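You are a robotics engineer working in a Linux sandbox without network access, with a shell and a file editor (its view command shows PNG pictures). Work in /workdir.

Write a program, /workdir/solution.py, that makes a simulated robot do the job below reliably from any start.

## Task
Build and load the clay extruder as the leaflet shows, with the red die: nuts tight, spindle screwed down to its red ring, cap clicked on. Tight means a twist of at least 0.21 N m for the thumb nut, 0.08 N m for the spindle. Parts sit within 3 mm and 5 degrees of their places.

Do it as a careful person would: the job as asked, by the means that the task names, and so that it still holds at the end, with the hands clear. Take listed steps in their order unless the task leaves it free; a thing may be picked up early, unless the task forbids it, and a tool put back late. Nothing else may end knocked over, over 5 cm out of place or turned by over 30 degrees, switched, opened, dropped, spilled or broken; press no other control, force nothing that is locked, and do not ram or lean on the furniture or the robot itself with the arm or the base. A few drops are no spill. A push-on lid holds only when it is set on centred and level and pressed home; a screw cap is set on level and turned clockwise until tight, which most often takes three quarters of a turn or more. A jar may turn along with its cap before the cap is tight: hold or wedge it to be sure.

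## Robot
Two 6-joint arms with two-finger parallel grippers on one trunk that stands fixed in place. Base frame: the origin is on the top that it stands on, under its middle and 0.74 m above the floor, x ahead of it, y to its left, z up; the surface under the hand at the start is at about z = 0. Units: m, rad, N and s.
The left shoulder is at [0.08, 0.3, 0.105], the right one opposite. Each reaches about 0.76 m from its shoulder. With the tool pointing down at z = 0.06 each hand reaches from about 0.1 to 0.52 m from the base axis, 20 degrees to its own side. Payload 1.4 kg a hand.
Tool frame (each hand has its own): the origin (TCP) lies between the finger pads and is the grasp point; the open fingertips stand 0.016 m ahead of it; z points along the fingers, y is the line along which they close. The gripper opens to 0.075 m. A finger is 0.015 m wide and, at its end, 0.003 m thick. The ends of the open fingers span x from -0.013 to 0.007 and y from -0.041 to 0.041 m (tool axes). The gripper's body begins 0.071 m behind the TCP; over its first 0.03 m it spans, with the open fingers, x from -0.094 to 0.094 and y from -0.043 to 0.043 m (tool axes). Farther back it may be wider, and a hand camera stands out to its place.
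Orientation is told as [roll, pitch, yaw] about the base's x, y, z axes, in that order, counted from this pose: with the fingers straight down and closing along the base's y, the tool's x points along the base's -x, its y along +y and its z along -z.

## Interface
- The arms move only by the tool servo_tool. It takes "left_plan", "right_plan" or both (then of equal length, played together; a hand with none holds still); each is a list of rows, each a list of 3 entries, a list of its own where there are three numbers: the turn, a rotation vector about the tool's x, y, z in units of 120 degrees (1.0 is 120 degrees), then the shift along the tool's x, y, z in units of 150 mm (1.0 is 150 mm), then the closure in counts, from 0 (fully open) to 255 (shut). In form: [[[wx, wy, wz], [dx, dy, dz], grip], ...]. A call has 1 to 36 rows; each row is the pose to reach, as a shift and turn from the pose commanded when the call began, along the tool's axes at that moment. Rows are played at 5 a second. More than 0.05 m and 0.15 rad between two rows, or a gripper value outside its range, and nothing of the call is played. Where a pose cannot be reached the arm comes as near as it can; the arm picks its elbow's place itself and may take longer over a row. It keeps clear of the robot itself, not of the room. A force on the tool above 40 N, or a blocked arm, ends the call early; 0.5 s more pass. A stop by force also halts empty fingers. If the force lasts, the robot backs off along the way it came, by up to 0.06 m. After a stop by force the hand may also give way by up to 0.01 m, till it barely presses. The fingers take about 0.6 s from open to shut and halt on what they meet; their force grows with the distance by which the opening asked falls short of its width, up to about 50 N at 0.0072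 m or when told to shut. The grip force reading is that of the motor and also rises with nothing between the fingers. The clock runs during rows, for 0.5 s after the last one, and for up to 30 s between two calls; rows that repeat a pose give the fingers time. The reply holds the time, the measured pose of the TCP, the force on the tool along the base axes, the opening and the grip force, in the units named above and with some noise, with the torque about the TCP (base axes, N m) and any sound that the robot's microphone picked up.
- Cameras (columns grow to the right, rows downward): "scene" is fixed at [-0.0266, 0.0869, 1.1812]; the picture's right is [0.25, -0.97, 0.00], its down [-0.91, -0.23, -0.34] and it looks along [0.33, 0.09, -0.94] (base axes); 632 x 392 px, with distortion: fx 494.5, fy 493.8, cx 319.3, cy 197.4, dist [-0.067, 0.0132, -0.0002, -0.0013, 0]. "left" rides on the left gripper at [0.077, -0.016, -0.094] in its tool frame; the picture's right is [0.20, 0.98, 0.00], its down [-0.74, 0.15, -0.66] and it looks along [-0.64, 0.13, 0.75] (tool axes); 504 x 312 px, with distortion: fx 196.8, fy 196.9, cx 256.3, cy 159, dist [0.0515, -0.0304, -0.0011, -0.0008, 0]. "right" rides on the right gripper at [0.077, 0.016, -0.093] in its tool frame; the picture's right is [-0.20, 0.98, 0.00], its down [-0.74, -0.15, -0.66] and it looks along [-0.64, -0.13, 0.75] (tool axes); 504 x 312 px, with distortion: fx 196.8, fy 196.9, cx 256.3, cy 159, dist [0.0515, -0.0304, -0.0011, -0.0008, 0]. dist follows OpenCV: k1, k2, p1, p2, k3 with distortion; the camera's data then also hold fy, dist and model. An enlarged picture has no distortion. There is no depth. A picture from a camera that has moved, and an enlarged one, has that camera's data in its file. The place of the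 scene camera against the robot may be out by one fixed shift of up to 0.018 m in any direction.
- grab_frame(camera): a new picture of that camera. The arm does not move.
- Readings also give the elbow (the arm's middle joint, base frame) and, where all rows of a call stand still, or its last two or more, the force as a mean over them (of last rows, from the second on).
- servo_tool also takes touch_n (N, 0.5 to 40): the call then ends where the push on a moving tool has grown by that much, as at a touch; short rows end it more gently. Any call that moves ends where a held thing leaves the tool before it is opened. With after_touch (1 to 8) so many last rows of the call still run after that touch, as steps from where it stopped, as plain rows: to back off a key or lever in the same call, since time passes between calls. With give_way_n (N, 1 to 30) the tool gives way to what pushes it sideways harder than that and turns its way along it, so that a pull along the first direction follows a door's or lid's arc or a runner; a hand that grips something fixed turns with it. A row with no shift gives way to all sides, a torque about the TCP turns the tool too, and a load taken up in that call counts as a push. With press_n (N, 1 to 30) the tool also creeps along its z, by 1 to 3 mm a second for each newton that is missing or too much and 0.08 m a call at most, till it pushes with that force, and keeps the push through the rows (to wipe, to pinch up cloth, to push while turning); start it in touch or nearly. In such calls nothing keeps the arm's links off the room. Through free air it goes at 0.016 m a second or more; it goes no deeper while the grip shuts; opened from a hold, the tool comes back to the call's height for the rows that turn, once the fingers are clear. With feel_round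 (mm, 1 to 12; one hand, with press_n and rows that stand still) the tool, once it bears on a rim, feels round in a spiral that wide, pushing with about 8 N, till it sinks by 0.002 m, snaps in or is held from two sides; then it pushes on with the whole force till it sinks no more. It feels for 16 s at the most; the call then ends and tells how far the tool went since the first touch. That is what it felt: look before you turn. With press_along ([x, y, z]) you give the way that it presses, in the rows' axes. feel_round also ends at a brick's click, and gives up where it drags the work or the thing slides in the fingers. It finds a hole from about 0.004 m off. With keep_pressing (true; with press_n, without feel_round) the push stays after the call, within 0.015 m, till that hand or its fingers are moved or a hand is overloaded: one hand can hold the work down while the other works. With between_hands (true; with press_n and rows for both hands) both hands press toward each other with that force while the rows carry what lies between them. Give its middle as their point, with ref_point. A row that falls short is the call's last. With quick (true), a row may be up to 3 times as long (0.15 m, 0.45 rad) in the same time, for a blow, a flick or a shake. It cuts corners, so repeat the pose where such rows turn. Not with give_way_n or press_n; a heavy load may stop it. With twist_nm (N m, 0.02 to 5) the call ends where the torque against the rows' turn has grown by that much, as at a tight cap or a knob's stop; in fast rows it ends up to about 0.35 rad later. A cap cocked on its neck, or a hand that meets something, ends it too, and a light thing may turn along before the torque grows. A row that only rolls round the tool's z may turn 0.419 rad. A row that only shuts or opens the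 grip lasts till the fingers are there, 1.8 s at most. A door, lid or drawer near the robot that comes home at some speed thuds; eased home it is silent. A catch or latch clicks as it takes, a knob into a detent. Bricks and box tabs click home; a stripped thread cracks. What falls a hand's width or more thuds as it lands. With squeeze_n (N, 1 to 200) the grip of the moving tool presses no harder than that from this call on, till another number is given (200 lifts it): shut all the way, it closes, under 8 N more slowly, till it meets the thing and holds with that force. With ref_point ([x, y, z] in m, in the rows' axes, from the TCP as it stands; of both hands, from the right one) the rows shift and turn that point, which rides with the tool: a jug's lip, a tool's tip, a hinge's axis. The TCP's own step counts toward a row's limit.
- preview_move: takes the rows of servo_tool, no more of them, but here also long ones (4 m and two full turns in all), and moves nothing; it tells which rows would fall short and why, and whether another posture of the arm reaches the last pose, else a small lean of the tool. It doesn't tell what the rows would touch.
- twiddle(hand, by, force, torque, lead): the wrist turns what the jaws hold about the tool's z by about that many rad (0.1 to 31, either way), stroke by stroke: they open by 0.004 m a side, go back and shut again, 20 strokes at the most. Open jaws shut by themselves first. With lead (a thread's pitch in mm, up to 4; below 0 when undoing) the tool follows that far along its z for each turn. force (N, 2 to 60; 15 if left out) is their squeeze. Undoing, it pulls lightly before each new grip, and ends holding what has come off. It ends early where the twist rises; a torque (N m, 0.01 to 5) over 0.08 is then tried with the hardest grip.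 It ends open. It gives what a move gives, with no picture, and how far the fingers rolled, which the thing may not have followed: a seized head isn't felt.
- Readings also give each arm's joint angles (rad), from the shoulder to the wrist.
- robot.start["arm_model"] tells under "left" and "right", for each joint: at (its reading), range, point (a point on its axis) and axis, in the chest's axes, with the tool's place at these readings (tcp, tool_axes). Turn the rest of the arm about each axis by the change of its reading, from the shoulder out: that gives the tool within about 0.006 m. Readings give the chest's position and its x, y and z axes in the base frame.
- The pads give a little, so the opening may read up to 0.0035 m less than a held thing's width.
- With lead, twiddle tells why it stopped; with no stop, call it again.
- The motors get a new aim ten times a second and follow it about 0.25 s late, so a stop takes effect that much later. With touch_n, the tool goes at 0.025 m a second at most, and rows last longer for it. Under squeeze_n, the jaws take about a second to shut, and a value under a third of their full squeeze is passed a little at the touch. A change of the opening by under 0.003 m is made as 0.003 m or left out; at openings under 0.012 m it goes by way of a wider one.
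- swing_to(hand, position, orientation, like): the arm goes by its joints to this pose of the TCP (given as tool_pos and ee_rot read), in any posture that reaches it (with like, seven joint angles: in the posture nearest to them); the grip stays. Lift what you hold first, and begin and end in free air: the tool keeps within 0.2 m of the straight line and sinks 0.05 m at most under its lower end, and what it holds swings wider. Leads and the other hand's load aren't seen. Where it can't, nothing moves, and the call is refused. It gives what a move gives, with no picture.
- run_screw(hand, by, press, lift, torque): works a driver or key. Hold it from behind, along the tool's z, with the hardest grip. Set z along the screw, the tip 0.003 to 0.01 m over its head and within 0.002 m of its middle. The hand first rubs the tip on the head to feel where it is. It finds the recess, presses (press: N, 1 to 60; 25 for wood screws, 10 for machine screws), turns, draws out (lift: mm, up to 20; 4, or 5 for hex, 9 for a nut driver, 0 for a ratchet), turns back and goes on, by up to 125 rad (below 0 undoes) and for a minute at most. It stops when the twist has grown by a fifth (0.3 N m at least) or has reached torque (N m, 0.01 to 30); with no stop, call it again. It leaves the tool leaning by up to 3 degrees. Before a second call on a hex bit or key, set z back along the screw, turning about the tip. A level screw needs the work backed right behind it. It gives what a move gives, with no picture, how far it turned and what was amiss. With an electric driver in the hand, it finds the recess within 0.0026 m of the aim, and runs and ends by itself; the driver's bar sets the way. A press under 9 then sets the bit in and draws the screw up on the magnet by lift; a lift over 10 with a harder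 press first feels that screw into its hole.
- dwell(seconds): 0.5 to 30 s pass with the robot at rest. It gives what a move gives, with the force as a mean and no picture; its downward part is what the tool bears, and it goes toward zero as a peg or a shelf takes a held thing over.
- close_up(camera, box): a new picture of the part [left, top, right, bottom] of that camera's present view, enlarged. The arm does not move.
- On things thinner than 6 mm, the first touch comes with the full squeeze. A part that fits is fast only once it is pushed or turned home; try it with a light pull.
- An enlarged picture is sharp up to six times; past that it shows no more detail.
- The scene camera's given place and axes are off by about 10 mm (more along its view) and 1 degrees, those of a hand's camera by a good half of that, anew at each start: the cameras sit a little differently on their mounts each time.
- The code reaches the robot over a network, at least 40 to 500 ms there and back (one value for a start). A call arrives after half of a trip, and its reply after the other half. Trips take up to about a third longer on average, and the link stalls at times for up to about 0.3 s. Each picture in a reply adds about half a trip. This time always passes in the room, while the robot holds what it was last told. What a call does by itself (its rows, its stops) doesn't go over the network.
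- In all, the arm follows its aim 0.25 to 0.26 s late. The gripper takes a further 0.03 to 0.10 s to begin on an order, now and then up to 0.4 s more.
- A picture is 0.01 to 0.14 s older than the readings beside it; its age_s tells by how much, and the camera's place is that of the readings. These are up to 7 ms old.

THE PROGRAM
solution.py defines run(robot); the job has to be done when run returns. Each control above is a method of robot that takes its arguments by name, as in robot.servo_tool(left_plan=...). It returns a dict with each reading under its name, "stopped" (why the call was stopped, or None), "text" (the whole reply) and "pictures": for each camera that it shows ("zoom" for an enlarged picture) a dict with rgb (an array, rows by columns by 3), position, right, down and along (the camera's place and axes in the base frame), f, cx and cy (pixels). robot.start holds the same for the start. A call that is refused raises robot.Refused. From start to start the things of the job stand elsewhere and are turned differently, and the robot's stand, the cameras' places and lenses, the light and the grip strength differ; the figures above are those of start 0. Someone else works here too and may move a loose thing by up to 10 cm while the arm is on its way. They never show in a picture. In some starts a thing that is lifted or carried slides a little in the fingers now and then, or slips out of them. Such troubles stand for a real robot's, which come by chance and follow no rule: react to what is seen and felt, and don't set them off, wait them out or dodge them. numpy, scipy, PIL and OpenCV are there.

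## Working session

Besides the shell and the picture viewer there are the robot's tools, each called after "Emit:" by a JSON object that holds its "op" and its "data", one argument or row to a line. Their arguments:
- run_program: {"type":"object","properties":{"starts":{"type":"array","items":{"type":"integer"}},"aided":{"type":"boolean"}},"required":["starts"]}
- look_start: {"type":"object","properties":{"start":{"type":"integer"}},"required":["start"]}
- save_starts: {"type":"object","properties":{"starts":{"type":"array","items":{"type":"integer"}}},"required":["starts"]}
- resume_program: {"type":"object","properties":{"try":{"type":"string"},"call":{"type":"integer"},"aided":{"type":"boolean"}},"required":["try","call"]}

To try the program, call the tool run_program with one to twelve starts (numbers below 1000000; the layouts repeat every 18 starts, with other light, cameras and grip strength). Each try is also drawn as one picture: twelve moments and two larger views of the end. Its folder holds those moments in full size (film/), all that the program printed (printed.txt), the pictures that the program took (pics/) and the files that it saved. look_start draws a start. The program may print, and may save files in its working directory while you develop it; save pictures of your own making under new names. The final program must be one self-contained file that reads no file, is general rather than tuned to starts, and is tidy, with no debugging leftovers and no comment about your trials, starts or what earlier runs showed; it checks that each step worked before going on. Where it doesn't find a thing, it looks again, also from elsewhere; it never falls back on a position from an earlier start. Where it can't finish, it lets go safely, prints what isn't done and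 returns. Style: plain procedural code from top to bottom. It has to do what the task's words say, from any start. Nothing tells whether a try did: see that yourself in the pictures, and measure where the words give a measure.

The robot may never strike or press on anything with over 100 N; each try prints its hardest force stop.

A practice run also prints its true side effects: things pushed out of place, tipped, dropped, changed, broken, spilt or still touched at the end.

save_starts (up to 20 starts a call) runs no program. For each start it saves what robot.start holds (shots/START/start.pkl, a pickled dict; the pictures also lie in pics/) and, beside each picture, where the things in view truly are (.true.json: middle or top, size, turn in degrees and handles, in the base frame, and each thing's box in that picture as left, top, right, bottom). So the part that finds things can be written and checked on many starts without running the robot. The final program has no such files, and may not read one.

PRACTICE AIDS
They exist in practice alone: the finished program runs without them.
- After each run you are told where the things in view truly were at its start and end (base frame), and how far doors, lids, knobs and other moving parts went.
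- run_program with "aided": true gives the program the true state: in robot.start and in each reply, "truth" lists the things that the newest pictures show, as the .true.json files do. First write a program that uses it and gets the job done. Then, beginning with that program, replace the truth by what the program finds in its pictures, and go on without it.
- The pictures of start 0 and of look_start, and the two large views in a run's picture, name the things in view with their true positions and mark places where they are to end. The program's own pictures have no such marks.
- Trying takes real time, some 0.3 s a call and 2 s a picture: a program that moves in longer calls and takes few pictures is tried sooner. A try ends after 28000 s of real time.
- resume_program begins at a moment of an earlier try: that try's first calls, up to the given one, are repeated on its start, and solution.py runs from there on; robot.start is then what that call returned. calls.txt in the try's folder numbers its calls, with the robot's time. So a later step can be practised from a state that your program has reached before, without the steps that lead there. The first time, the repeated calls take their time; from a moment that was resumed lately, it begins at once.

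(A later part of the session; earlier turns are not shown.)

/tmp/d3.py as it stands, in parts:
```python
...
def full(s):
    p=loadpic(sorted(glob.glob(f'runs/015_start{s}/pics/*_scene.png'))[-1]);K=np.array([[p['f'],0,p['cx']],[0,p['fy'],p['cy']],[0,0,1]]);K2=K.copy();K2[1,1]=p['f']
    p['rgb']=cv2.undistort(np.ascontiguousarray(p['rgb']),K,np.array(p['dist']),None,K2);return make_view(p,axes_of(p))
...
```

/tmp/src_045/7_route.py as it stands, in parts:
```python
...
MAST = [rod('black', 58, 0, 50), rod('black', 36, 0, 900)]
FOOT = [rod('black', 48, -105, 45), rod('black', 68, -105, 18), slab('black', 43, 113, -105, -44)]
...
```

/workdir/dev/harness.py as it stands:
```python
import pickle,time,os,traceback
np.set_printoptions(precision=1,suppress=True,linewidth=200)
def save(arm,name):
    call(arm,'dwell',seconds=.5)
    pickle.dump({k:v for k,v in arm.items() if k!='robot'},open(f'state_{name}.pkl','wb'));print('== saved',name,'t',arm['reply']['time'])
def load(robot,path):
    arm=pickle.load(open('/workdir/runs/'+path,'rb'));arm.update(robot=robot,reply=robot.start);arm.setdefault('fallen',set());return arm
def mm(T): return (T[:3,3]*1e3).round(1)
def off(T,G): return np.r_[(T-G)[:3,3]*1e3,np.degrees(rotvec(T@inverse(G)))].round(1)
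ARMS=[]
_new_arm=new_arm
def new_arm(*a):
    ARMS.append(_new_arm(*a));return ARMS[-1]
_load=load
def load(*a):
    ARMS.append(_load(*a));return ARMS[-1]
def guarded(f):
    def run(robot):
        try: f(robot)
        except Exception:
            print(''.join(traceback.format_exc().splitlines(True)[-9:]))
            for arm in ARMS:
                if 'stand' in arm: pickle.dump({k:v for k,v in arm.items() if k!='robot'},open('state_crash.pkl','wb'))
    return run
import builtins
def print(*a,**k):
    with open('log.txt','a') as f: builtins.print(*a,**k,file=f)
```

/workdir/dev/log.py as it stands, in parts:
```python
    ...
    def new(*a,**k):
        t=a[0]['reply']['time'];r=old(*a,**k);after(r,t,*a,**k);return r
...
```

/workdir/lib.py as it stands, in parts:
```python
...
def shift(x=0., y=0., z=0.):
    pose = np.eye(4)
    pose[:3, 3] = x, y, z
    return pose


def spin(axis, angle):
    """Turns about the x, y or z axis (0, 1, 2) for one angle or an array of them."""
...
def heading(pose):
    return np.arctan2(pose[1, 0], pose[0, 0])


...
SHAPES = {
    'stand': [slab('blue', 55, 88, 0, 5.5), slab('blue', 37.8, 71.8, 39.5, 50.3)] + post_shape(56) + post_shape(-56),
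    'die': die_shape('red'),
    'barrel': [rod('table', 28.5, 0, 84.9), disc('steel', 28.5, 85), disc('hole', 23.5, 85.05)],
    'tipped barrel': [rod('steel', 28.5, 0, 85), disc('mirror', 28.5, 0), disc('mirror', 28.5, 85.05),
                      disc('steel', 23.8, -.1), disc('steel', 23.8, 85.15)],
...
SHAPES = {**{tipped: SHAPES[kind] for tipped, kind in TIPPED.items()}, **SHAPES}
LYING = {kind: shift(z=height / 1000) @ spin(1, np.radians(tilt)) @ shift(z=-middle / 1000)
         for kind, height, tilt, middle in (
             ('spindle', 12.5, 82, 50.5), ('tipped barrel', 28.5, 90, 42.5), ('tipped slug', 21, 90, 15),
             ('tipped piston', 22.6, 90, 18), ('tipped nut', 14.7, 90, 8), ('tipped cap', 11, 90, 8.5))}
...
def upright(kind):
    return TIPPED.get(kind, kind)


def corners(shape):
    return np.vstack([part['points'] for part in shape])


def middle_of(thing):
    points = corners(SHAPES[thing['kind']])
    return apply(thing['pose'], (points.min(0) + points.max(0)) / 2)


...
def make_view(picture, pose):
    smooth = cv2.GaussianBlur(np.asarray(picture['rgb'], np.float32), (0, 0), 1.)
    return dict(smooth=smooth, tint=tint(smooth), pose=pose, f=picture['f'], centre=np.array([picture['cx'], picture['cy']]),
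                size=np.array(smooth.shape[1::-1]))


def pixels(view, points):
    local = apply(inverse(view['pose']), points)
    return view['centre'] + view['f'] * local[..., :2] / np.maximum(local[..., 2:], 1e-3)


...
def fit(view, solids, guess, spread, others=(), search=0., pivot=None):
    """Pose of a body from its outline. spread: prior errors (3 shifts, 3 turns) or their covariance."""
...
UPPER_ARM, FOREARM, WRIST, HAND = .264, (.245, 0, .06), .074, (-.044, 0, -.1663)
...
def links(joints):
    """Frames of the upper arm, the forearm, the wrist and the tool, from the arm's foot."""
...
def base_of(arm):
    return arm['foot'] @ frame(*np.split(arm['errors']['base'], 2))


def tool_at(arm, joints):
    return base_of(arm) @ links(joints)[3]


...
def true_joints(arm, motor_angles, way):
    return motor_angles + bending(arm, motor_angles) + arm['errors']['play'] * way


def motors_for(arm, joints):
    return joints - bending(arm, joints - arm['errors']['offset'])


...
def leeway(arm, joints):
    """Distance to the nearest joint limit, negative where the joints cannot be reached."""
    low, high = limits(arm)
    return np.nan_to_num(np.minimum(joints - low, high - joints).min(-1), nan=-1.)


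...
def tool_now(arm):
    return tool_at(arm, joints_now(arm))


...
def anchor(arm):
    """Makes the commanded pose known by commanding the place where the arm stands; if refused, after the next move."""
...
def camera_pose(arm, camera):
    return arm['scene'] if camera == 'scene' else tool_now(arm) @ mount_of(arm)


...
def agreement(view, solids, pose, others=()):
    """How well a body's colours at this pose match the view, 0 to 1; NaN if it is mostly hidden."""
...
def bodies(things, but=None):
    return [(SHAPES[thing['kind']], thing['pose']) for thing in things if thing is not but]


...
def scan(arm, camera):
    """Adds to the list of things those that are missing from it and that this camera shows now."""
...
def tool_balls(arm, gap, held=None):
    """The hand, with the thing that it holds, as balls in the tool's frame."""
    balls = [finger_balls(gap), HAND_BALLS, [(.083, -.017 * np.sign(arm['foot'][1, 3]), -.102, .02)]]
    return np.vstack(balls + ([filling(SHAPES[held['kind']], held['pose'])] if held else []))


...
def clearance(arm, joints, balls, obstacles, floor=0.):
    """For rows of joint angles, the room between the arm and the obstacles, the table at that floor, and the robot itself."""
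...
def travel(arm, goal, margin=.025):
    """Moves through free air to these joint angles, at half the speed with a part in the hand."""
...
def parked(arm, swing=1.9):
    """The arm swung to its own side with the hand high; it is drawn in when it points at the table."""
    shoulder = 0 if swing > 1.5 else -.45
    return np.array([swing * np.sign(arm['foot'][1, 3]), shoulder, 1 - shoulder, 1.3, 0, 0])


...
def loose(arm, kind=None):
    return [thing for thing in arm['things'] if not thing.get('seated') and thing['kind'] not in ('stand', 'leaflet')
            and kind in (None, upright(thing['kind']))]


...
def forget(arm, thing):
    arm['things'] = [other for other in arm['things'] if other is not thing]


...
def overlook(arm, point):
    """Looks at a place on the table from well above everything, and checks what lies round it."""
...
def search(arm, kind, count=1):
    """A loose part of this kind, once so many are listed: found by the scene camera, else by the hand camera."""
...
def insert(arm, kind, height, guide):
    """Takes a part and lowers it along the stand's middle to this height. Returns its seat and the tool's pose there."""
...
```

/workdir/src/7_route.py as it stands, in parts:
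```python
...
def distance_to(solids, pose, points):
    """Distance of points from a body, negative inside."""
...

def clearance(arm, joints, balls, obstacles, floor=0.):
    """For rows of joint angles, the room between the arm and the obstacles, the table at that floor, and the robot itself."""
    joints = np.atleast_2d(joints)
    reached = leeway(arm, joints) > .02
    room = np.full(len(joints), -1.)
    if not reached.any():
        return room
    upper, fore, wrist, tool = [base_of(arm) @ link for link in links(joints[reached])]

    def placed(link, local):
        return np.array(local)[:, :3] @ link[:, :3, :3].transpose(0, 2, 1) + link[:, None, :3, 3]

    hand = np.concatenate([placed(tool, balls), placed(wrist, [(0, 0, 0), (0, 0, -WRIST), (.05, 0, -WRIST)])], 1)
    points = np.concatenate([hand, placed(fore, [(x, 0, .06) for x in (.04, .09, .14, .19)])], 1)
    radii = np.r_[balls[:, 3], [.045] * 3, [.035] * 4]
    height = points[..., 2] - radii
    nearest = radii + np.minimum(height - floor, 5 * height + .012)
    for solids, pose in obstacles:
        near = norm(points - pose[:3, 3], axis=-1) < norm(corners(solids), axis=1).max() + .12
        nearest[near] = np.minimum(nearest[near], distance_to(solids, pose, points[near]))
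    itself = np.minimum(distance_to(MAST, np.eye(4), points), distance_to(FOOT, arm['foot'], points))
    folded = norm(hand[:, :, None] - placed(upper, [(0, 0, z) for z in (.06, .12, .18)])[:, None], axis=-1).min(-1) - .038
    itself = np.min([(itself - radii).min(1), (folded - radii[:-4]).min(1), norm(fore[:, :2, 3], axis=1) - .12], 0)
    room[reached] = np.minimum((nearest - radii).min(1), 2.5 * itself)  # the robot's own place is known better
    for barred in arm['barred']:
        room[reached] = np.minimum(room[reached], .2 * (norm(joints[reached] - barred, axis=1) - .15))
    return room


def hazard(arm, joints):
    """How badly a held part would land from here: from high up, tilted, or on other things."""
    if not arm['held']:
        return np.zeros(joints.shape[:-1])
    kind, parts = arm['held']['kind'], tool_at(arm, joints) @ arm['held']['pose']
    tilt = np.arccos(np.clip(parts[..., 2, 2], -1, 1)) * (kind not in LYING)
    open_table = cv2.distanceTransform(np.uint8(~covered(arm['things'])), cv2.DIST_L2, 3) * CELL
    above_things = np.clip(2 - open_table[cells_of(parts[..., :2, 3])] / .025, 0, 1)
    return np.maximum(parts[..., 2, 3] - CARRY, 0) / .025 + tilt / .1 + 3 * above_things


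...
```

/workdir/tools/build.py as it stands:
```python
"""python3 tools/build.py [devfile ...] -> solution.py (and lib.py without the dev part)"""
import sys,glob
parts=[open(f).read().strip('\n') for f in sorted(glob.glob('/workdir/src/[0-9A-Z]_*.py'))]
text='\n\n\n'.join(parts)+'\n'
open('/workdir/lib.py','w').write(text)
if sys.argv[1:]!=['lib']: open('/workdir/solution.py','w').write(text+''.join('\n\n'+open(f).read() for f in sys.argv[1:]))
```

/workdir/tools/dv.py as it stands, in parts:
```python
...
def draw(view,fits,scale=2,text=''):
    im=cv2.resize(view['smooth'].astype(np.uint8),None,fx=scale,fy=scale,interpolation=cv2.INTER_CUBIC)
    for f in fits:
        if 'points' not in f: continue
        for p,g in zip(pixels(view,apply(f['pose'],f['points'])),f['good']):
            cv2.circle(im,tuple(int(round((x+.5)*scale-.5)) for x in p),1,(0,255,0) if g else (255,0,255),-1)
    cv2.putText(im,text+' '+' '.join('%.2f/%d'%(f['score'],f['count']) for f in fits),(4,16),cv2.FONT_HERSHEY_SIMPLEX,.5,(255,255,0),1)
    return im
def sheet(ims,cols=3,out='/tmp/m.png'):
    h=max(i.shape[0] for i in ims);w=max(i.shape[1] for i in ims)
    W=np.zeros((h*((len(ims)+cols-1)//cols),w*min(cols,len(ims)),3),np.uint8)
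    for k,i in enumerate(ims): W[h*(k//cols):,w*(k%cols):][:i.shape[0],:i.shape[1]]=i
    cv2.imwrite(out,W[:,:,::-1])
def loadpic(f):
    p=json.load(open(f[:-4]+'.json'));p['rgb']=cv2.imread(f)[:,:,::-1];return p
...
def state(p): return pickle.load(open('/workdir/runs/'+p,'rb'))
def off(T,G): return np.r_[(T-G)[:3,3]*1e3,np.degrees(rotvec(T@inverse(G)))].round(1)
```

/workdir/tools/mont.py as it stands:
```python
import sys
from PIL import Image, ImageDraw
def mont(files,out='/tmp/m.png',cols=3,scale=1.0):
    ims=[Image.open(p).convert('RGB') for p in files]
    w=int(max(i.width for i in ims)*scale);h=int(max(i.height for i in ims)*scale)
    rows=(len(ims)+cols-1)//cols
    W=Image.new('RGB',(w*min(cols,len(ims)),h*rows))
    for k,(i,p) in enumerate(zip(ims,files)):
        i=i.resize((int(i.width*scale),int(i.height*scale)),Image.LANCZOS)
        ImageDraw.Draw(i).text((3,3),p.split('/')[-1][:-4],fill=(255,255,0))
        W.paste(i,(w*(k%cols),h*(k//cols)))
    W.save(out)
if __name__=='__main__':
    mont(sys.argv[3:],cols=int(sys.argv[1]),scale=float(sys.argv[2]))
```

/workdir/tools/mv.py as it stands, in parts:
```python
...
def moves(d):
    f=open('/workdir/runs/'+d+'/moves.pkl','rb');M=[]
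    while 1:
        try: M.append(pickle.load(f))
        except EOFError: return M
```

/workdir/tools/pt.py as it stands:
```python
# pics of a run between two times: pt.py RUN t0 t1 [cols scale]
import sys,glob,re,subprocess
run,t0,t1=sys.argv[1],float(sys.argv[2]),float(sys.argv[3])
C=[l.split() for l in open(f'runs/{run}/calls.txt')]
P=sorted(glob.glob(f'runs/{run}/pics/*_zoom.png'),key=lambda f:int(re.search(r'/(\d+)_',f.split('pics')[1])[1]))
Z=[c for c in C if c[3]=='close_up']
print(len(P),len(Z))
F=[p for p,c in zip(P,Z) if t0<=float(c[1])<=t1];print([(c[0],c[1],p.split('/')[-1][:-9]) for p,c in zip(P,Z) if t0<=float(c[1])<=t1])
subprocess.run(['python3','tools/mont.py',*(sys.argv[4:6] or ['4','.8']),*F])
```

```bash
cd /workdir && cat > /tmp/a.py <<'EOF'
import sys,pickle,glob
sys.path.insert(0,'tools');sys.path.insert(0,'.')
from lib import *
np.set_printoptions(precision=2,suppress=True,linewidth=200)
f=open('runs/070_start76/moves.pkl','rb');M=[]
while True:
    try: M.append(pickle.load(f))
    except EOFError: break
arm=pickle.load(open('runs/070_start76/state_04.pkl','rb'))
for m in M:
    if m['r']=='out of reach' or 360<m['t']<400:
        q=true_joints(arm,m['q1'],0);g=true_joints(arm,m['path'][-1],0)
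        print('%.0f'%m['t'],m['r'],m['held'],len(m['path']),'q0',m['q0'],'q1',m['q1'],'goal',m['path'][-1],'tcp',(tool_at(arm,q)[:3,3]*1e3).round(),'room %.0f goal %.0f'%tuple(1e3*clearance(arm,np.array([q,g]),tool_balls(arm,.058),[],-1)))
print(arm['errors']['offset']*1e3)
EOF
python3 /tmp/a.py; grep -n "out of reach\|preview" -r tools/*.py dev/*.py | head; sed -n 1,12p runs/070_start76/log.txt | cut -c1-150
```

```text
183 out of reach die 47 q0 [ 0.03 -0.18  2.28  0.99 -0.02 -0.19] q1 [ 0.14 -0.26  2.31  1.05  0.01  0.13] goal [ 1.17 -0.32  2.37  1.12  0.12  1.48] tcp [ 232. -278.   59.] room 33 goal 62
187 out of reach die 16 q0 [ 0.14 -0.26  2.31  1.05  0.01  0.13] q1 [ 0.47 -0.36  2.3   1.14  0.01  0.18] goal [ 1.05 -0.07  2.18  0.97  0.    0.02] tcp [ 203. -234.   77.] room 13 goal 119
191 out of reach die 20 q0 [ 0.47 -0.36  2.3   1.14  0.01  0.18] q1 [ 0.43 -0.37  2.31  1.14  0.02  0.25] goal [ 1.05 -0.07  2.18  0.97  0.    0.02] tcp [ 205. -241.   76.] room 10 goal 119
362 out of reach None 14 q0 [ 0.01  0.14  1.42  1.41 -0.01  0.02] q1 [-0.39 -0.62  2.43  1.25 -0.17 -0.86] goal [-0.4  -0.64  2.46  1.25 -0.17 -0.87] tcp [ 173. -341.   76.] room 19 goal 8
368 out of reach None 3 q0 [-0.39 -0.62  2.44  1.25 -0.17 -0.86] q1 [-0.39 -0.62  2.43  1.25 -0.17 -0.86] goal [-0.51 -0.59  2.44  1.27 -0.13 -1.03] tcp [ 173. -341.   76.] room 19 goal 6
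371 out of reach None 21 q0 [-0.39 -0.62  2.43  1.25 -0.17 -0.86] q1 [-0.37 -0.61  2.3   1.4  -0.06 -0.07] goal [-0.31 -0.59  2.44  1.28  0.12  1.13] tcp [ 149. -340.  111.] room -5 goal 4
376 out of reach None 14 q0 [-0.37 -0.61  2.3   1.4  -0.06 -0.07] q1 [-0.36 -0.66  2.36  1.35  0.11  0.8 ] goal [-0.31 -0.59  2.44  1.28  0.12  1.13] tcp [ 160. -351.  100.] room 25 goal 4
382 out of reach None 7 q0 [-0.36 -0.66  2.36  1.35  0.11  0.8 ] q1 [-0.32 -0.6   2.35  1.38  0.12  1.12] goal [-0.31 -0.59  2.44  1.28  0.12  1.13] tcp [ 164. -354.   95.] room 18 goal 4
388 None None 12 q0 [-0.32 -0.6   2.35  1.38  0.12  1.12] q1 [-0.46 -0.01  2.16  1.35  0.01 -0.02] goal [-0.46 -0.01  2.16  1.35  0.01 -0.03] tcp [ 187. -358.   71.] room 57 goal 56
392 None None 3 q0 [-0.46 -0.01  2.16  1.35  0.01 -0.02] q1 [-0.47 -0.01  2.24  1.27  0.01 -0.03] goal [-0.46 -0.    2.24  1.27  0.01 -0.03] tcp [ 180. -355.   52.] room 31 goal 30
394 None None 2 q0 [-0.47 -0.01  2.24  1.27  0.01 -0.03] q1 [-0.46  0.    2.31  1.19  0.01 -0.03] goal [-0.46  0.01  2.31  1.19  0.01 -0.03] tcp [ 174. -351.   34.] room 17 goal 19
396 None None 1 q0 [-0.46  0.    2.31  1.19  0.01 -0.03] q1 [-0.46  0.01  2.3   1.19  0.01 -0.03] goal [-0.46  0.01  2.31  1.19  0.01 -0.03] tcp [ 176. -352.   34.] room 21 goal 19
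398 None None 1 q0 [-0.46  0.01  2.3   1.19  0.01 -0.03] q1 [-0.46  0.01  2.31  1.19  0.01 -0.03] goal [-0.46  0.01  2.31  1.19  0.01 -0.03] tcp [ 175. -352.   33.] room 18 goal 19
[ -0.01   8.64  -5.86 -54.72   1.71 -29.  ]
# calibrate 20.4
# take_stock 149.7
# seat_die 149.7
  not seen slug kept
  detour die room 10.4 lean 6 [ 151.4 -143.3    0. ]
  held 183 die gap 44.1 fit 0.91/164 [-0.6  0.2 13.8] lean 5.8 side -0.6 
  grasp 159 die True lean 6 [ 256.1 -288.     0.6] at -0 yaw -30  gap 44.1
  at travel < lay_down < take < insert < seat_die t 186.8
Setback: the arm was stopped on its way (out of reach).
Setback: the arm was stopped on its way (out of reach).
Setback: the arm was stopped on its way (out of reach).
  laid [ 170.4 -105.    26.4]
```

```bash
cd /workdir && cat > /tmp/a.py <<'EOF'
import sys,pickle,glob
sys.path.insert(0,'tools');sys.path.insert(0,'.')
from lib import *
np.set_printoptions(precision=0,suppress=True,linewidth=200)
tot=0
for d in sorted(glob.glob('runs/05[79]_*')+glob.glob('runs/070_*')):
    try: f=open(d+'/moves.pkl','rb');arm=pickle.load(open(d+'/state_01.pkl','rb'))
    except FileNotFoundError: continue
    M=[]
    while True:
        try: M.append(pickle.load(f))
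        except EOFError: break
    raw=dict(arm,errors={k:v*0 for k,v in arm['errors'].items()},barred=[]);arm['barred']=[]
    low=[]
    for m in M:
        if m['hand']!=arm['hand']: continue
        P=m['path'];B=tool_balls(arm,.058)
        if m['r']=='out of reach':
            i=norm(P-m['q1'],axis=1).argmin();R=P[max(i-1,0):i+4]
            print(d[5:],'%.0f'%m['t'],'true',400*clearance(arm,true_joints(arm,R,0),B,[],-1),'raw',400*clearance(raw,R,B,[],-1),'off',arm['errors']['offset'][1:5]*1e3)
        elif m['r'] is None and len(P)>2:
            c=clearance(raw,P,B,[],-1);c=c[c>-.9]
            if len(c): low.append(c.min()*400)
    print('   ok',d[5:],np.sort(low)[:6],'J4 %.0f'%(arm['errors']['offset'][3]*1e3))
EOF
python3 /tmp/a.py
```

```text
057_start38 1064 true [-17. -22. -24. -26.] raw [-21. -22. -29. -28.] off [  6.  -8. -31.  10.]
   ok 057_start38 [-33. -23. -13.   8.   8.   9.] J4 -31
   ok 057_start39 [ 7. 10. 16. 16. 16. 17.] J4 -2
057_start41 1818 true [15.  5. -4. 10. 26.] raw [ 9. -0. -8.  5. 20.] off [ 10.  -1. -33.  14.]
   ok 057_start41 [1. 2. 4. 5. 7. 8.] J4 -33
057_start42 2376 true [ 5.  7. 10.] raw [-3.  0.  3.] off [  8.  -0. -63.  50.]
   ok 057_start42 [-7. -4.  4.  6.  8.  9.] J4 -63
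   ok 057_start43 [15. 16. 18. 24. 25. 29.] J4 69
   ok 057_start44 [ 1. 18. 18. 19. 19. 21.] J4 50
   ok 057_start45 [12. 12. 17. 17. 18. 19.] J4 59
   ok 057_start48 [-0.  3. 11. 12. 13. 13.] J4 -1
   ok 057_start49 [-3. -1.  1.  2.  7.  7.] J4 -24
   ok 057_start50 [ 8. 11. 14. 16. 21. 22.] J4 7
   ok 057_start51 [14. 18. 20. 21. 22. 23.] J4 -16
   ok 057_start52 [ 0. 17. 18. 18. 19. 21.] J4 56
   ok 059_start54 [ 5.  9. 11. 13. 14. 15.] J4 9
   ok 059_start55 [ 5. 11. 12. 16. 17. 19.] J4 45
   ok 059_start56 [ 8. 10. 14. 15. 17. 18.] J4 -32
   ok 059_start57 [ 9. 10. 14. 16. 18. 18.] J4 4
059_start58 440 true [23.  2.] raw [15. -5.] off [ 10.  -3. -49.   2.]
   ok 059_start58 [-1.  5.  5.  6.  8. 11.] J4 -49
   ok 059_start59 [ 1.  2.  3.  6.  7. 10.] J4 -32
   ok 059_start60 [-1. -1.  7. 10. 11. 12.] J4 -51
   ok 059_start61 [16. 17. 17. 20. 24. 25.] J4 69
   ok 059_start62 [ 2.  9.  9.  9. 16. 16.] J4 48
   ok 059_start63 [ 4.  9. 14. 16. 16. 16.] J4 55
   ok 059_start64 [ 7. 11. 13. 15. 16. 17.] J4 -30
059_start65 1492 true [ 2. -0.] raw [ 1. -1.] off [ -0. -12. -13.  12.]
   ok 059_start65 [-1.  5.  7. 10. 10. 15.] J4 -13
   ok 070_start66 [ 0.  4. 13. 14. 14. 14.] J4 -4
   ok 070_start73 [-2.  6.  6.  7.  7. 11.] J4 46
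   ok 070_start74 [ 3. 14. 19. 19. 19. 20.] J4 -33
070_start76 183 true [14. 14. 12. 10.  9.] raw [12.  9.  7.  6.  6.] off [  9.  -6. -55.   2.]
070_start76 187 true [ 9.  6.  3.  8. 14.] raw [ 6.  3.  0.  6. 11.] off [  9.  -6. -55.   2.]
070_start76 191 true [7. 4. 3. 4. 6.] raw [ 8.  2. -1. -0.  3.] off [  9.  -6. -55.   2.]
070_start76 362 true [24.  3.] raw [16. -4.] off [  9.  -6. -55.   2.]
070_start76 368 true [5. 4. 2.] raw [-2. -4. -6.] off [  9.  -6. -55.   2.]
070_start76 371 true [ 5. -2. -6. -6. -3.] raw [  5.  -3. -10. -11.  -7.] off [  9.  -6. -55.   2.]
070_start76 376 true [11.  9.  6.  3.  2.] raw [ 2.  1. -2. -3. -6.] off [  9.  -6. -55.   2.]
070_start76 382 true [16. 10.  2.] raw [ 7.  3. -6.] off [  9.  -6. -55.   2.]
   ok 070_start76 [-0.  2.  2.  4.  8. 11.] J4 -55
```

```bash
cd /workdir && python3 - <<'EOF'
import sys
sys.path.insert(0,'tools'); from sub import sub
s=open('src/7_route.py').read()
a=s.index('def clearance');b=s.index('def hazard')
s=s[:a]+'''def placed(links_poses, points):
    """Points of a link for each of its poses."""
    return np.array(points)[:, :3] @ links_poses[:, :3, :3].transpose(0, 2, 1) + links_poses[:, None, :3, 3]


def arm_balls(frames, balls):
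    """Middles and radii of the balls that fill the hand, the wrist and, as the last four, the forearm."""
    _, fore, wrist, tool = frames
    points = [placed(tool, balls), placed(wrist, [(0, 0, 0), (0, 0, -WRIST), (.05, 0, -WRIST)]),
              placed(fore, [(x, 0, .06) for x in (.04, .09, .14, .19)])]
    return np.concatenate(points, 1), np.r_[balls[:, 3], [.045] * 3, [.035] * 4]


def own_room(arm, frames, balls):
    """The room between the arm and the mast, its own foot and its upper arm."""
    (points, radii), (upper, fore, _, _) = arm_balls(frames, balls), frames
    fixed = np.minimum(distance_to(MAST, np.eye(4), points), distance_to(FOOT, arm['foot'], points))
    folded = norm(points[:, :-4, None] - placed(upper, [(0, 0, z) for z in (.06, .12, .18)])[:, None], axis=-1).min(-1) - .038
    return np.min([(fixed - radii).min(1), (folded - radii[:-4]).min(1), norm(fore[:, :2, 3], axis=1) - .12], 0)


def clearance(arm, joints, balls, obstacles, floor=0.):
    """For rows of joint angles, the room between the arm and the obstacles, the table at that floor, and the robot itself."""
    joints = np.atleast_2d(joints)
    reached = leeway(arm, joints) > .02
    room = np.full(len(joints), -1.)
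    if not reached.any():
        return room
    frames = base_of(arm) @ np.array(links(joints[reached]))
    points, radii = arm_balls(frames, balls)
    height = points[..., 2] - radii
    nearest = radii + np.minimum(height - floor, 5 * height + .012)
    for solids, pose in obstacles:
        near = norm(points - pose[:3, 3], axis=-1) < norm(corners(solids), axis=1).max() + .12
        nearest[near] = np.minimum(nearest[near], distance_to(solids, pose, points[near]))
    as_read = arm['foot'] @ np.array(links(motors_for(arm, joints[reached])))  # the robot guards itself by its motors' angles
    itself = np.minimum(own_room(arm, frames, balls), own_room(arm, as_read, balls) - .002)
    room[reached] = np.minimum((nearest - radii).min(1), 2.5 * itself)  # the robot's own place is known better
    for barred in arm['barred']:
        room[reached] = np.minimum(room[reached], .2 * (norm(joints[reached] - barred, axis=1) - .15))
    return room


'''+s[b:]
s=s.replace('links_poses','poses')
open('src/7_route.py','w').write(s)
EOF
python3 tools/build.py lib; for r in 062_start66 062_start74; do echo $r; awk '{printf "%s:%s:%s ",$1,int($2),substr($4,1,2)}' runs/$r/calls.txt | tr ' ' '\n' | grep -v ":se" | tr '\n' ' ' | cut -c1-2600 | cut -c400- ; echo; done; grep "^#" runs/070_start74/log.txt | tr '\n' ' '
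```

```text
062_start66
1:94:dw 62:94:cl 63:94:cl 65:100:dw 66:100:cl 67:100:cl 70:114:dw 71:114:cl 72:115:cl 74:118:dw 75:118:cl 76:118:cl 78:121:dw 79:122:cl 80:122:cl 82:125:dw 83:125:cl 84:126:cl 86:130:dw 87:130:cl 88:130:cl 91:136:cl 92:137:cl 93:137:cl 96:142:cl 108:161:cl 109:161:cl 112:165:cl 113:165:cl 114:166:cl 117:173:cl 126:186:cl 129:198:cl 131:202:cl 132:202:cl 141:216:cl 144:222:cl 145:223:cl 148:227:cl 157:241:cl 159:245:cl 161:247:cl 162:247:cl 175:265:cl 178:271:cl 179:271:cl 180:272:cl 181:273:cl 184:277:cl 189:285:cl 191:291:cl 193:293:cl 194:293:cl 207:311:cl 210:316:cl 211:317:cl 212:317:cl 213:317:cl 216:322:cl 222:331:cl 224:344:cl 226:345:cl 227:346:cl 237:359:cl 240:364:cl 241:365:cl 244:370:cl 254:385:cl 256:394:cl 258:396:cl 259:396:cl 266:405:cl 269:411:cl 270:411:cl 273:416:cl 284:431:cl 287:442:cl 289:444:cl 290:444:cl 299:456:cl 302:464:cl 303:464:cl 304:465:cl 305:465:cl 308:469:cl 314:478:cl 317:489:cl 319:490:cl 407:805:sw 412:815:sw 417:825:sw 422:836:sw 429:848:cl 432:856:cl 433:857:cl 434:857:cl 437:862:cl 443:871:cl 446:886:cl 448:888:cl 502:1107:sw 507:1124:sw 512:1141:sw 529:1204:sw 534:1218:sw 539:1227:sw 544:1237:sw 551:1248:cl 554:1254:cl 555:1254:cl 556:1255:cl 559:1262:cl 569:1277:cl 572:1292:cl 574:1295:cl 575:1295:cl 579:1309:sw 585:1328:sw 606:1414:sw 631:1505:sw 658:1606:sw 683:1712:sw 688:1721:cl 689:1721:cl 694:1731:cl 695:1731:cl 696:1732:cl 699:1740:cl 707:1751:cl 714:1773:cl 717:1779:cl 718:1782:cl 721:1789:cl 726:1798:cl 729:1810:cl 731:1811:cl 732:1812:cl 747:1833:cl 757:1852:cl 760:1858:cl 761:1858:cl 764:1864:cl 770:1872:cl 773:1884:cl 775:1886:cl 776:1886:cl 792:1909:cl 

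062_start74
6:84:cl 57:84:cl 60:98:dw 61:98:cl 62:98:cl 64:103:dw 65:103:cl 66:104:cl 68:108:dw 69:108:cl 70:109:cl 73:123:dw 74:123:cl 75:124:cl 77:129:dw 78:129:cl 79:130:cl 81:135:dw 82:135:cl 83:135:cl 85:139:dw 86:139:cl 87:140:cl 89:145:dw 90:145:cl 91:145:cl 93:149:dw 94:150:cl 95:150:cl 97:153:dw 98:154:cl 99:155:cl 101:160:dw 102:160:cl 103:160:cl 105:165:dw 106:165:cl 107:166:cl 109:169:dw 110:169:cl 111:169:cl 112:170:cl 113:171:cl 116:178:cl 117:178:cl 118:179:cl 121:184:cl 131:199:cl 133:210:cl 135:214:cl 136:214:cl 150:236:cl 153:240:cl 154:241:cl 155:242:cl 158:245:cl 163:253:cl 165:257:cl 167:259:cl 168:260:cl 180:277:cl 183:282:cl 184:282:cl 185:283:cl 186:283:cl 189:287:cl 203:308:cl 205:316:cl 207:318:cl 208:318:cl 221:336:cl 224:342:cl 225:342:cl 228:347:cl 236:360:cl 238:370:cl 240:372:cl 241:372:cl 251:386:cl 254:391:cl 255:392:cl 258:398:cl 265:409:cl 267:416:cl 269:418:cl 270:418:cl 284:438:cl 287:444:cl 288:444:cl 291:449:cl 301:465:cl 302:466:cl 303:468:cl 304:470:cl 305:472:cl 308:477:cl 309:477:cl 310:478:cl 311:478:cl 314:482:cl 323:496:cl 325:506:cl 327:508:cl 328:508:cl 341:527:cl 344:533:cl 345:534:cl 346:535:cl 349:539:cl 352:544:cl 353:545:cl 354:545:cl 355:546:cl 356:547:cl 357:547:cl 360:552:cl 366:561:cl 369:571:cl 371:573:cl 480:927:sw 486:941:sw 491:951:sw 502:978:cl 505:984:cl 506:985:cl 507:985:cl 510:989:cl 515:997:cl 517:1005:cl 519:1007:cl 538:1075:sw 603:1341:sw 608:1354:sw 613:1363:sw 618:1373:sw 625:1385:cl 628:1392:cl 629:1393:cl 632:1400:cl 642:1415:cl 645:1430:cl 647:1431:cl 648:1432:cl 740:1792:sw 745:1808:sw 750:1818:sw 755:1835:sw 761:1845:cl 762:1845:cl 767:1855:cl 768:1855:cl 771:1861:cl 776:1869:cl 783:1885:cl 786:1890:cl 787:1891:cl 788:1891:cl 791:1897:cl 797:1906:cl 800:1919:cl 802:1921:cl 803:1921:cl 812:1934:cl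 821:1953:cl 824:1960:cl 825:1960:cl 828:1965:cl 834:1974:cl 836:1982:cl 838:1983:cl 839:1984:cl 854:2005:cl 

# calibrate 60.4 # take_stock 164.5 # seat_die 164.5 # seat_barrel 231.9 # load_slug 268.3 # load_slug 321.5 # centre_slugs 375.9 # seat_piston 418.6 # seat_crosshead 468.9 # fasten_nut 520.0 # fasten_nut 914.0 # fasten_spindle 1338.6 # seat_handle 1800.5 # square_handle 1891.0 # click_cap 1909.8 # stand_back 1961.9 
```

```bash
cd /workdir && python3 tools/pt.py 062_start66 141 187 4 .6 >/dev/null; cp /tmp/m.png /tmp/m1.png; python3 tools/pt.py 062_start74 448 497 4 .6; python3 -c "
from PIL import Image
a=Image.open('/tmp/m1.png');b=Image.open('/tmp/m.png');c=Image.new('RGB',(a.width,a.height+b.height));c.paste(a);c.paste(b,(0,a.height));c.save('/tmp/m.png')"; sed -n 96,108p runs/062_start66/calls.txt | cut -d' ' -f2 | tr '\n' ' '; echo;  sed -n 291,301p runs/062_start74/calls.txt | cut -d' ' -f2 | tr '\n' ' '
```

```text
189 189
[('291', '449.7', '330'), ('301', '465.6', '341'), ('302', '466.9', '342'), ('303', '468.6', '343'), ('304', '470.3', '344'), ('305', '472.1', '345'), ('308', '477.5', '348'), ('309', '477.9', '349'), ('310', '478.3', '350'), ('311', '478.8', '351'), ('314', '482.8', '354'), ('323', '496.3', '364')]
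142.4 144.4 145.8 147.4 148.8 150.2 151.8 153.2 154.6 157.0 159.0 161.0 161.1 
449.7 451.8 453.5 454.9 456.4 457.8 459.3 461.8 463.4 465.5 465.6 
```

View /tmp/m.png

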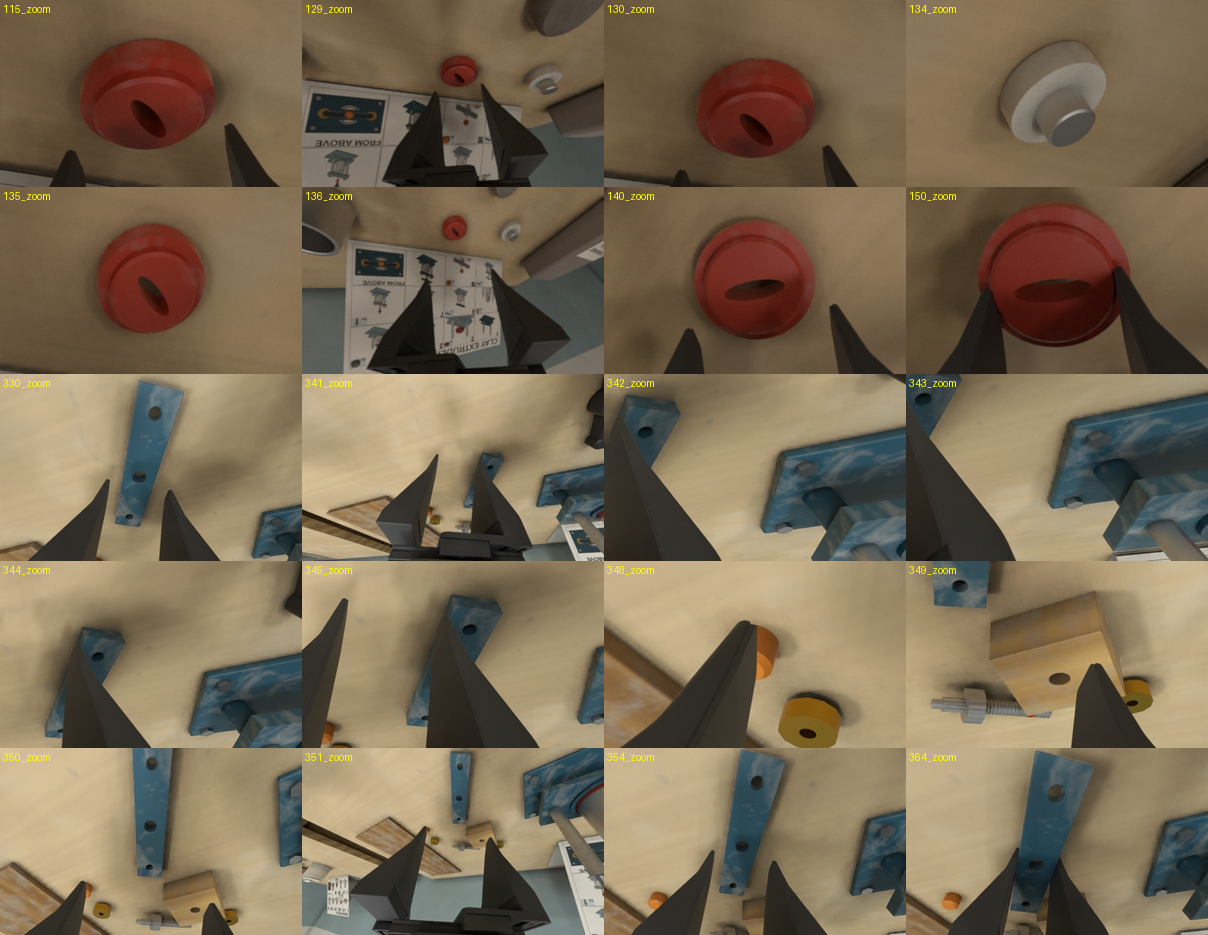

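```bash
cd /workdir && cat > dev/t2.py <<'EOF'
_candidates=candidates
def candidates(view,kind,*a):
    r=_candidates(view,kind,*a)
    if upright(kind)=='barrel': print('  cand',kind,[(middle_of(dict(kind=kind,pose=p))*1e3).round()[:2].tolist() for p in r])
    return r
def run(robot):
    arm=load(robot,'070_start73/state_03.pkl');anchor(arm)
    forget(arm,loose(arm,'barrel')[0]);arm['fallen'].add('barrel')
    print('leaflet',[(mm(t['pose']),np.degrees(heading(t['pose']))) for t in arm['things'] if t['kind']=='leaflet'])
    overlook(arm,tool_now(arm)[:3,3])
    th=search(arm,'barrel') if 0 else None
    save(arm,'a')
    travel(arm,parked(arm));scan(arm,'scene');save(arm,'b')
    print(loose(arm,'barrel'))
run=guarded(run)
EOF
python3 tools/build.py dev/harness.py dev/log.py dev/t2.py
```

```text
(no output)
```

Emit:
{"op": "resume_program", "data": {
  "try": "062_start73",
  "call": 184,
  "aided": true
}}

```text
start 73: the program ran to its end; ended at 306 s after 33 calls; force stops 0; side effects: none; picture: runs/071_start73/film.png
truly, at the start (base frame, m): strap die middle [0.431, 0.033, 0.008], turned 131.0 degrees; extruder barrel middle [0.453, -0.112, 0.043], turned 117.0 degrees; clay slug middle [0.479, -0.2, 0.015], turned -93.0 degrees; clay slug middle [0.453, 0.118, 0.015], turned 112.0 degrees; piston middle [0.33, 0.013, 0.018], turned -92.0 degrees; crosshead middle [0.387, -0.485, 0.007], turned 170.0 degrees; wing handle middle [0.24, -0.205, 0.009], turned -71.0 degrees; thumb nut middle [0.133, -0.207, 0.008], turned 108.0 degrees; thumb nut middle [0.212, -0.513, 0.008], turned -87.0 degrees; spindle middle [0.242, -0.404, 0.012], turned -26.0 degrees; lock cap middle [0.229, -0.334, 0.009], turned 166.0 degrees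; bagged clay middle [0.45, 0.35, 0.043], turned -94.0 degrees; spindle block middle [0.425, -0.4, 0.017], turned -90.0 degrees; coil die middle [0.265, 0.11, 0.008], turned -70.0 degrees; star die middle [0.255, -0.07, 0.008], turned -70.0 degrees; leaflet middle [0.633, 0.012, 0.133], turned -85.0 degrees
truly, at the end (base frame, m): strap die middle [0.36, -0.201, 0.06], turned 90.0 degrees; extruder barrel middle [0.526, -0.091, 0.028], turned -176.0 degrees; clay slug middle [0.48, -0.203, 0.015], turned -94.0 degrees; clay slug middle [0.453, 0.118, 0.015], turned 112.0 degrees; piston middle [0.33, 0.013, 0.018], turned -92.0 degrees; crosshead middle [0.387, -0.485, 0.007], turned 170.0 degrees; wing handle middle [0.24, -0.205, 0.009], turned -71.0 degrees; thumb nut middle [0.133, -0.207, 0.008], turned 108.0 degrees; thumb nut middle [0.212, -0.513, 0.008], turned -87.0 degrees; spindle middle [0.242, -0.404, 0.012], turned -26.0 degrees; lock cap middle [0.229, -0.334, 0.009], turned 166.0 degrees
```

```bash
cd /workdir; cat runs/071_*/log.txt | cut -c1-220; ls runs/071_*/pics | tr '\n' ' '; cat tools/dv.py 2>/dev/null | head -40
```

```text
leaflet [(array([526.8,  10.8,   0. ]), np.float64(4.287337442579149))]
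  cand barrel [[565.0, -263.0], [540.0, -258.0], [588.0, -275.0], [483.0, -105.0]]
  cand tipped barrel [[503.0, 82.0], [393.0, -28.0], [505.0, 107.0], [508.0, 17.0]]
  cand barrel [[528.0, -75.0], [545.0, -55.0], [565.0, -38.0], [583.0, 5.0]]
== saved a t 285.9
  cand barrel [[150.0, -903.0], [175.0, -903.0], [338.0, -865.0], [238.0, -903.0]]
  cand tipped barrel [[160.0, -283.0], [45.0, 200.0], [510.0, -98.0], [508.0, 152.0]]
  fallen 292 scene tipped barrel  0.11 [522. -91.  28.] tilt 90 [([0.526, -0.091, 0.028], -176.0, 90)]
  cand barrel [[208.0, -198.0], [218.0, -223.0], [348.0, 290.0], [360.0, -253.0]]
== saved b t 305.5
[]
220_zoom.json 220_zoom.png 221_zoom.json 221_zoom.png 222_zoom.json 222_zoom.png 223_zoom.json 223_zoom.png 224_zoom.json 224_zoom.png 225_zoom.json 225_zoom.png 226_zoom.json 226_zoom.png 228_zoom.json 228_zoom.png 229_zoom.json 229_zoom.png 230_zoom.json 230_zoom.png 231_zoom.json 231_zoom.png 232_zoom.json 232_zoom.png 233_zoom.json 233_zoom.png 234_zoom.json 234_zoom.png 238_zoom.json 238_zoom.png 239_zoom.json 239_zoom.png 240_zoom.json 240_zoom.png 241_zoom.json 241_zoom.png 242_zoom.json 242_zoom.png 243_zoom.json 243_zoom.png 244_zoom.json 244_zoom.png 245_zoom.json 245_zoom.png 246_zoom.json 246_zoom.png 247_zoom.json 247_zoom.png 248_zoom.json 248_zoom.png 249_zoom.json 249_zoom.png 250_zoom.json 250_zoom.png import sys,json,glob,pickle,time;sys.path.insert(0,'/workdir')
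from lib import *
np.set_printoptions(precision=2,suppress=True,linewidth=190)
def draw(view,fits,scale=2,text=''):
    im=cv2.resize(view['smooth'].astype(np.uint8),None,fx=scale,fy=scale,interpolation=cv2.INTER_CUBIC)
    for f in fits:
        if 'points' not in f: continue
        for p,g in zip(pixels(view,apply(f['pose'],f['points'])),f['good']):
            cv2.circle(im,tuple(int(round((x+.5)*scale-.5)) for x in p),1,(0,255,0) if g else (255,0,255),-1)
    cv2.putText(im,text+' '+' '.join('%.2f/%d'%(f['score'],f['count']) for f in fits),(4,16),cv2.FONT_HERSHEY_SIMPLEX,.5,(255,255,0),1)
    return im
def sheet(ims,cols=3,out='/tmp/m.png'):
    h=max(i.shape[0] for i in ims);w=max(i.shape[1] for i in ims)
    W=np.zeros((h*((len(ims)+cols-1)//cols),w*min(cols,len(ims)),3),np.uint8)
    for k,i in enumerate(ims): W[h*(k//cols):,w*(k%cols):][:i.shape[0],:i.shape[1]]=i
    cv2.imwrite(out,W[:,:,::-1])
def loadpic(f):
    p=json.load(open(f[:-4]+'.json'));p['rgb']=cv2.imread(f)[:,:,::-1];return p
NAME={'strap die':'die','extruder barrel':'barrel','clay slug':'slug','piston':'piston','crosshead':'crosshead','wing handle':'handle','thumb nut':'nut','spindle':'spindle','lock cap':'cap','coil die':'green die','star die':'yellow die','spindle block':'block','bagged clay':'bag'}
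def truth(s):
    T={}
    for f in glob.glob(f'/workdir/shots/{s%18}/pics/*.true.json'):
        for t in json.load(open(f))['things']: T[(t['name'],tuple(t['centre']))]=t
    T=list(T.values());y=[t for t in T if t['name']=='spindle block'][0]['centre'][1]+.2
    out=[('stand',shift(.36,y))]
    for t in T:
        k=NAME.get(t['name'],t['name']);a=np.radians(t['yaw'])+(np.pi/2 if k in('spindle','die') else 0)
        out.append((k,shift(*t['centre'][:2])@spin(2,a)@LYING.get(k,np.eye(4))))
    return out
def state(p): return pickle.load(open('/workdir/runs/'+p,'rb'))
def off(T,G): return np.r_[(T-G)[:3,3]*1e3,np.degrees(rotvec(T@inverse(G)))].round(1)
```

```bash
cd /workdir && cat > /tmp/a.py <<'EOF'
import sys;sys.path.insert(0,'tools')
from dv import *
d='runs/071_start73/'
A=state('071_start73/state_a.pkl');B=state('071_start73/state_b.pkl')
P=sorted(glob.glob(d+'pics/*_zoom.png'))
ims=[]
leaf=bodies([t for t in A['things'] if t['kind']=='leaflet'])
G=shift(.524,-.091)@spin(2,np.radians(94))@LYING['tipped barrel'];S=SHAPES['tipped barrel']
for f in P:
    p=loadpic(f);sc=p['position'][2]>1
    v=make_view(p,B['scene'] if sc else camera_pose(A,'right'))
    c=pixels(v,middle_of(dict(kind='tipped barrel',pose=G)))
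    if not((c>30).all() and (c<v['size']-30).all()): continue
    for others in ([],leaf):
        r=fit(v,S,G,[.012,.012,.015 if sc else .002,.01,.01,.15],others,search=.01);r=fit(v,S,r['pose'],[.012,.012,.015 if sc else .002,.01,.01,.15],others,search=.003)
        print(f[-12:],'f %.0f'%v['f'],len(others),'%.2f/%d'%(r['score'],r['count']),'agree %.2f'%agreement(v,S,r['pose'],others),off(r['pose'],G))
        if v['f']>1500 or not sc: ims.append(draw(v,[r],1,f[-12:-9]))
sheet(ims[:6],2)
EOF
python3 /tmp/a.py
```

```text
221_zoom.png f 178 0 0.15/6 agree 0.75 [ 0.6  2.2  0.1 -0.   0.   2.2]
221_zoom.png f 178 1 0.32/6 agree 0.75 [ 0.9  2.5  0.  -0.   0.   2.4]
225_zoom.png f 541 0 0.11/14 agree 0.70 [-3.9  0.1  0.3  0.1  0.  -0.2]
225_zoom.png f 541 1 0.18/12 agree 0.77 [ 9.   9.8  0.1 -0.1 -0.   1.3]
231_zoom.png f 618 0 0.11/16 agree 0.75 [ 8.7  7.6  0.4 -0.1 -0.   6.1]
231_zoom.png f 618 1 0.19/14 agree 0.75 [ 7.4  6.5 -0.3 -0.  -0.   4.5]
232_zoom.png f 650 0 0.07/13 agree 0.68 [-3.8  0.  -0.2  0.1  0.  -0.1]
232_zoom.png f 650 1 0.23/19 agree 0.75 [6.6 5.4 0.2 0.  0.  4.4]
233_zoom.png f 678 0 0.10/12 agree 0.08 [-4.7 -0.7  0.3  0.1  0.  -0.4]
233_zoom.png f 678 1 0.50/9 agree 0.79 [-5.4 -2.5  0.4 -0.   0.   3.4]
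238_zoom.png f 345 0 0.00/0 agree 0.84 [ 0.  0.  0. -0.  0. -0.]
238_zoom.png f 345 1 0.00/0 agree 0.84 [ 0.  0.  0. -0.  0. -0.]
245_zoom.png f 2188 0 0.14/15 agree 0.78 [ 2.   0.4 -1.   0.1  0.   0.5]
245_zoom.png f 2188 1 0.22/13 agree 0.78 [ 0.8 -0.2  0.4  0.1 -0.  -0.2]
```

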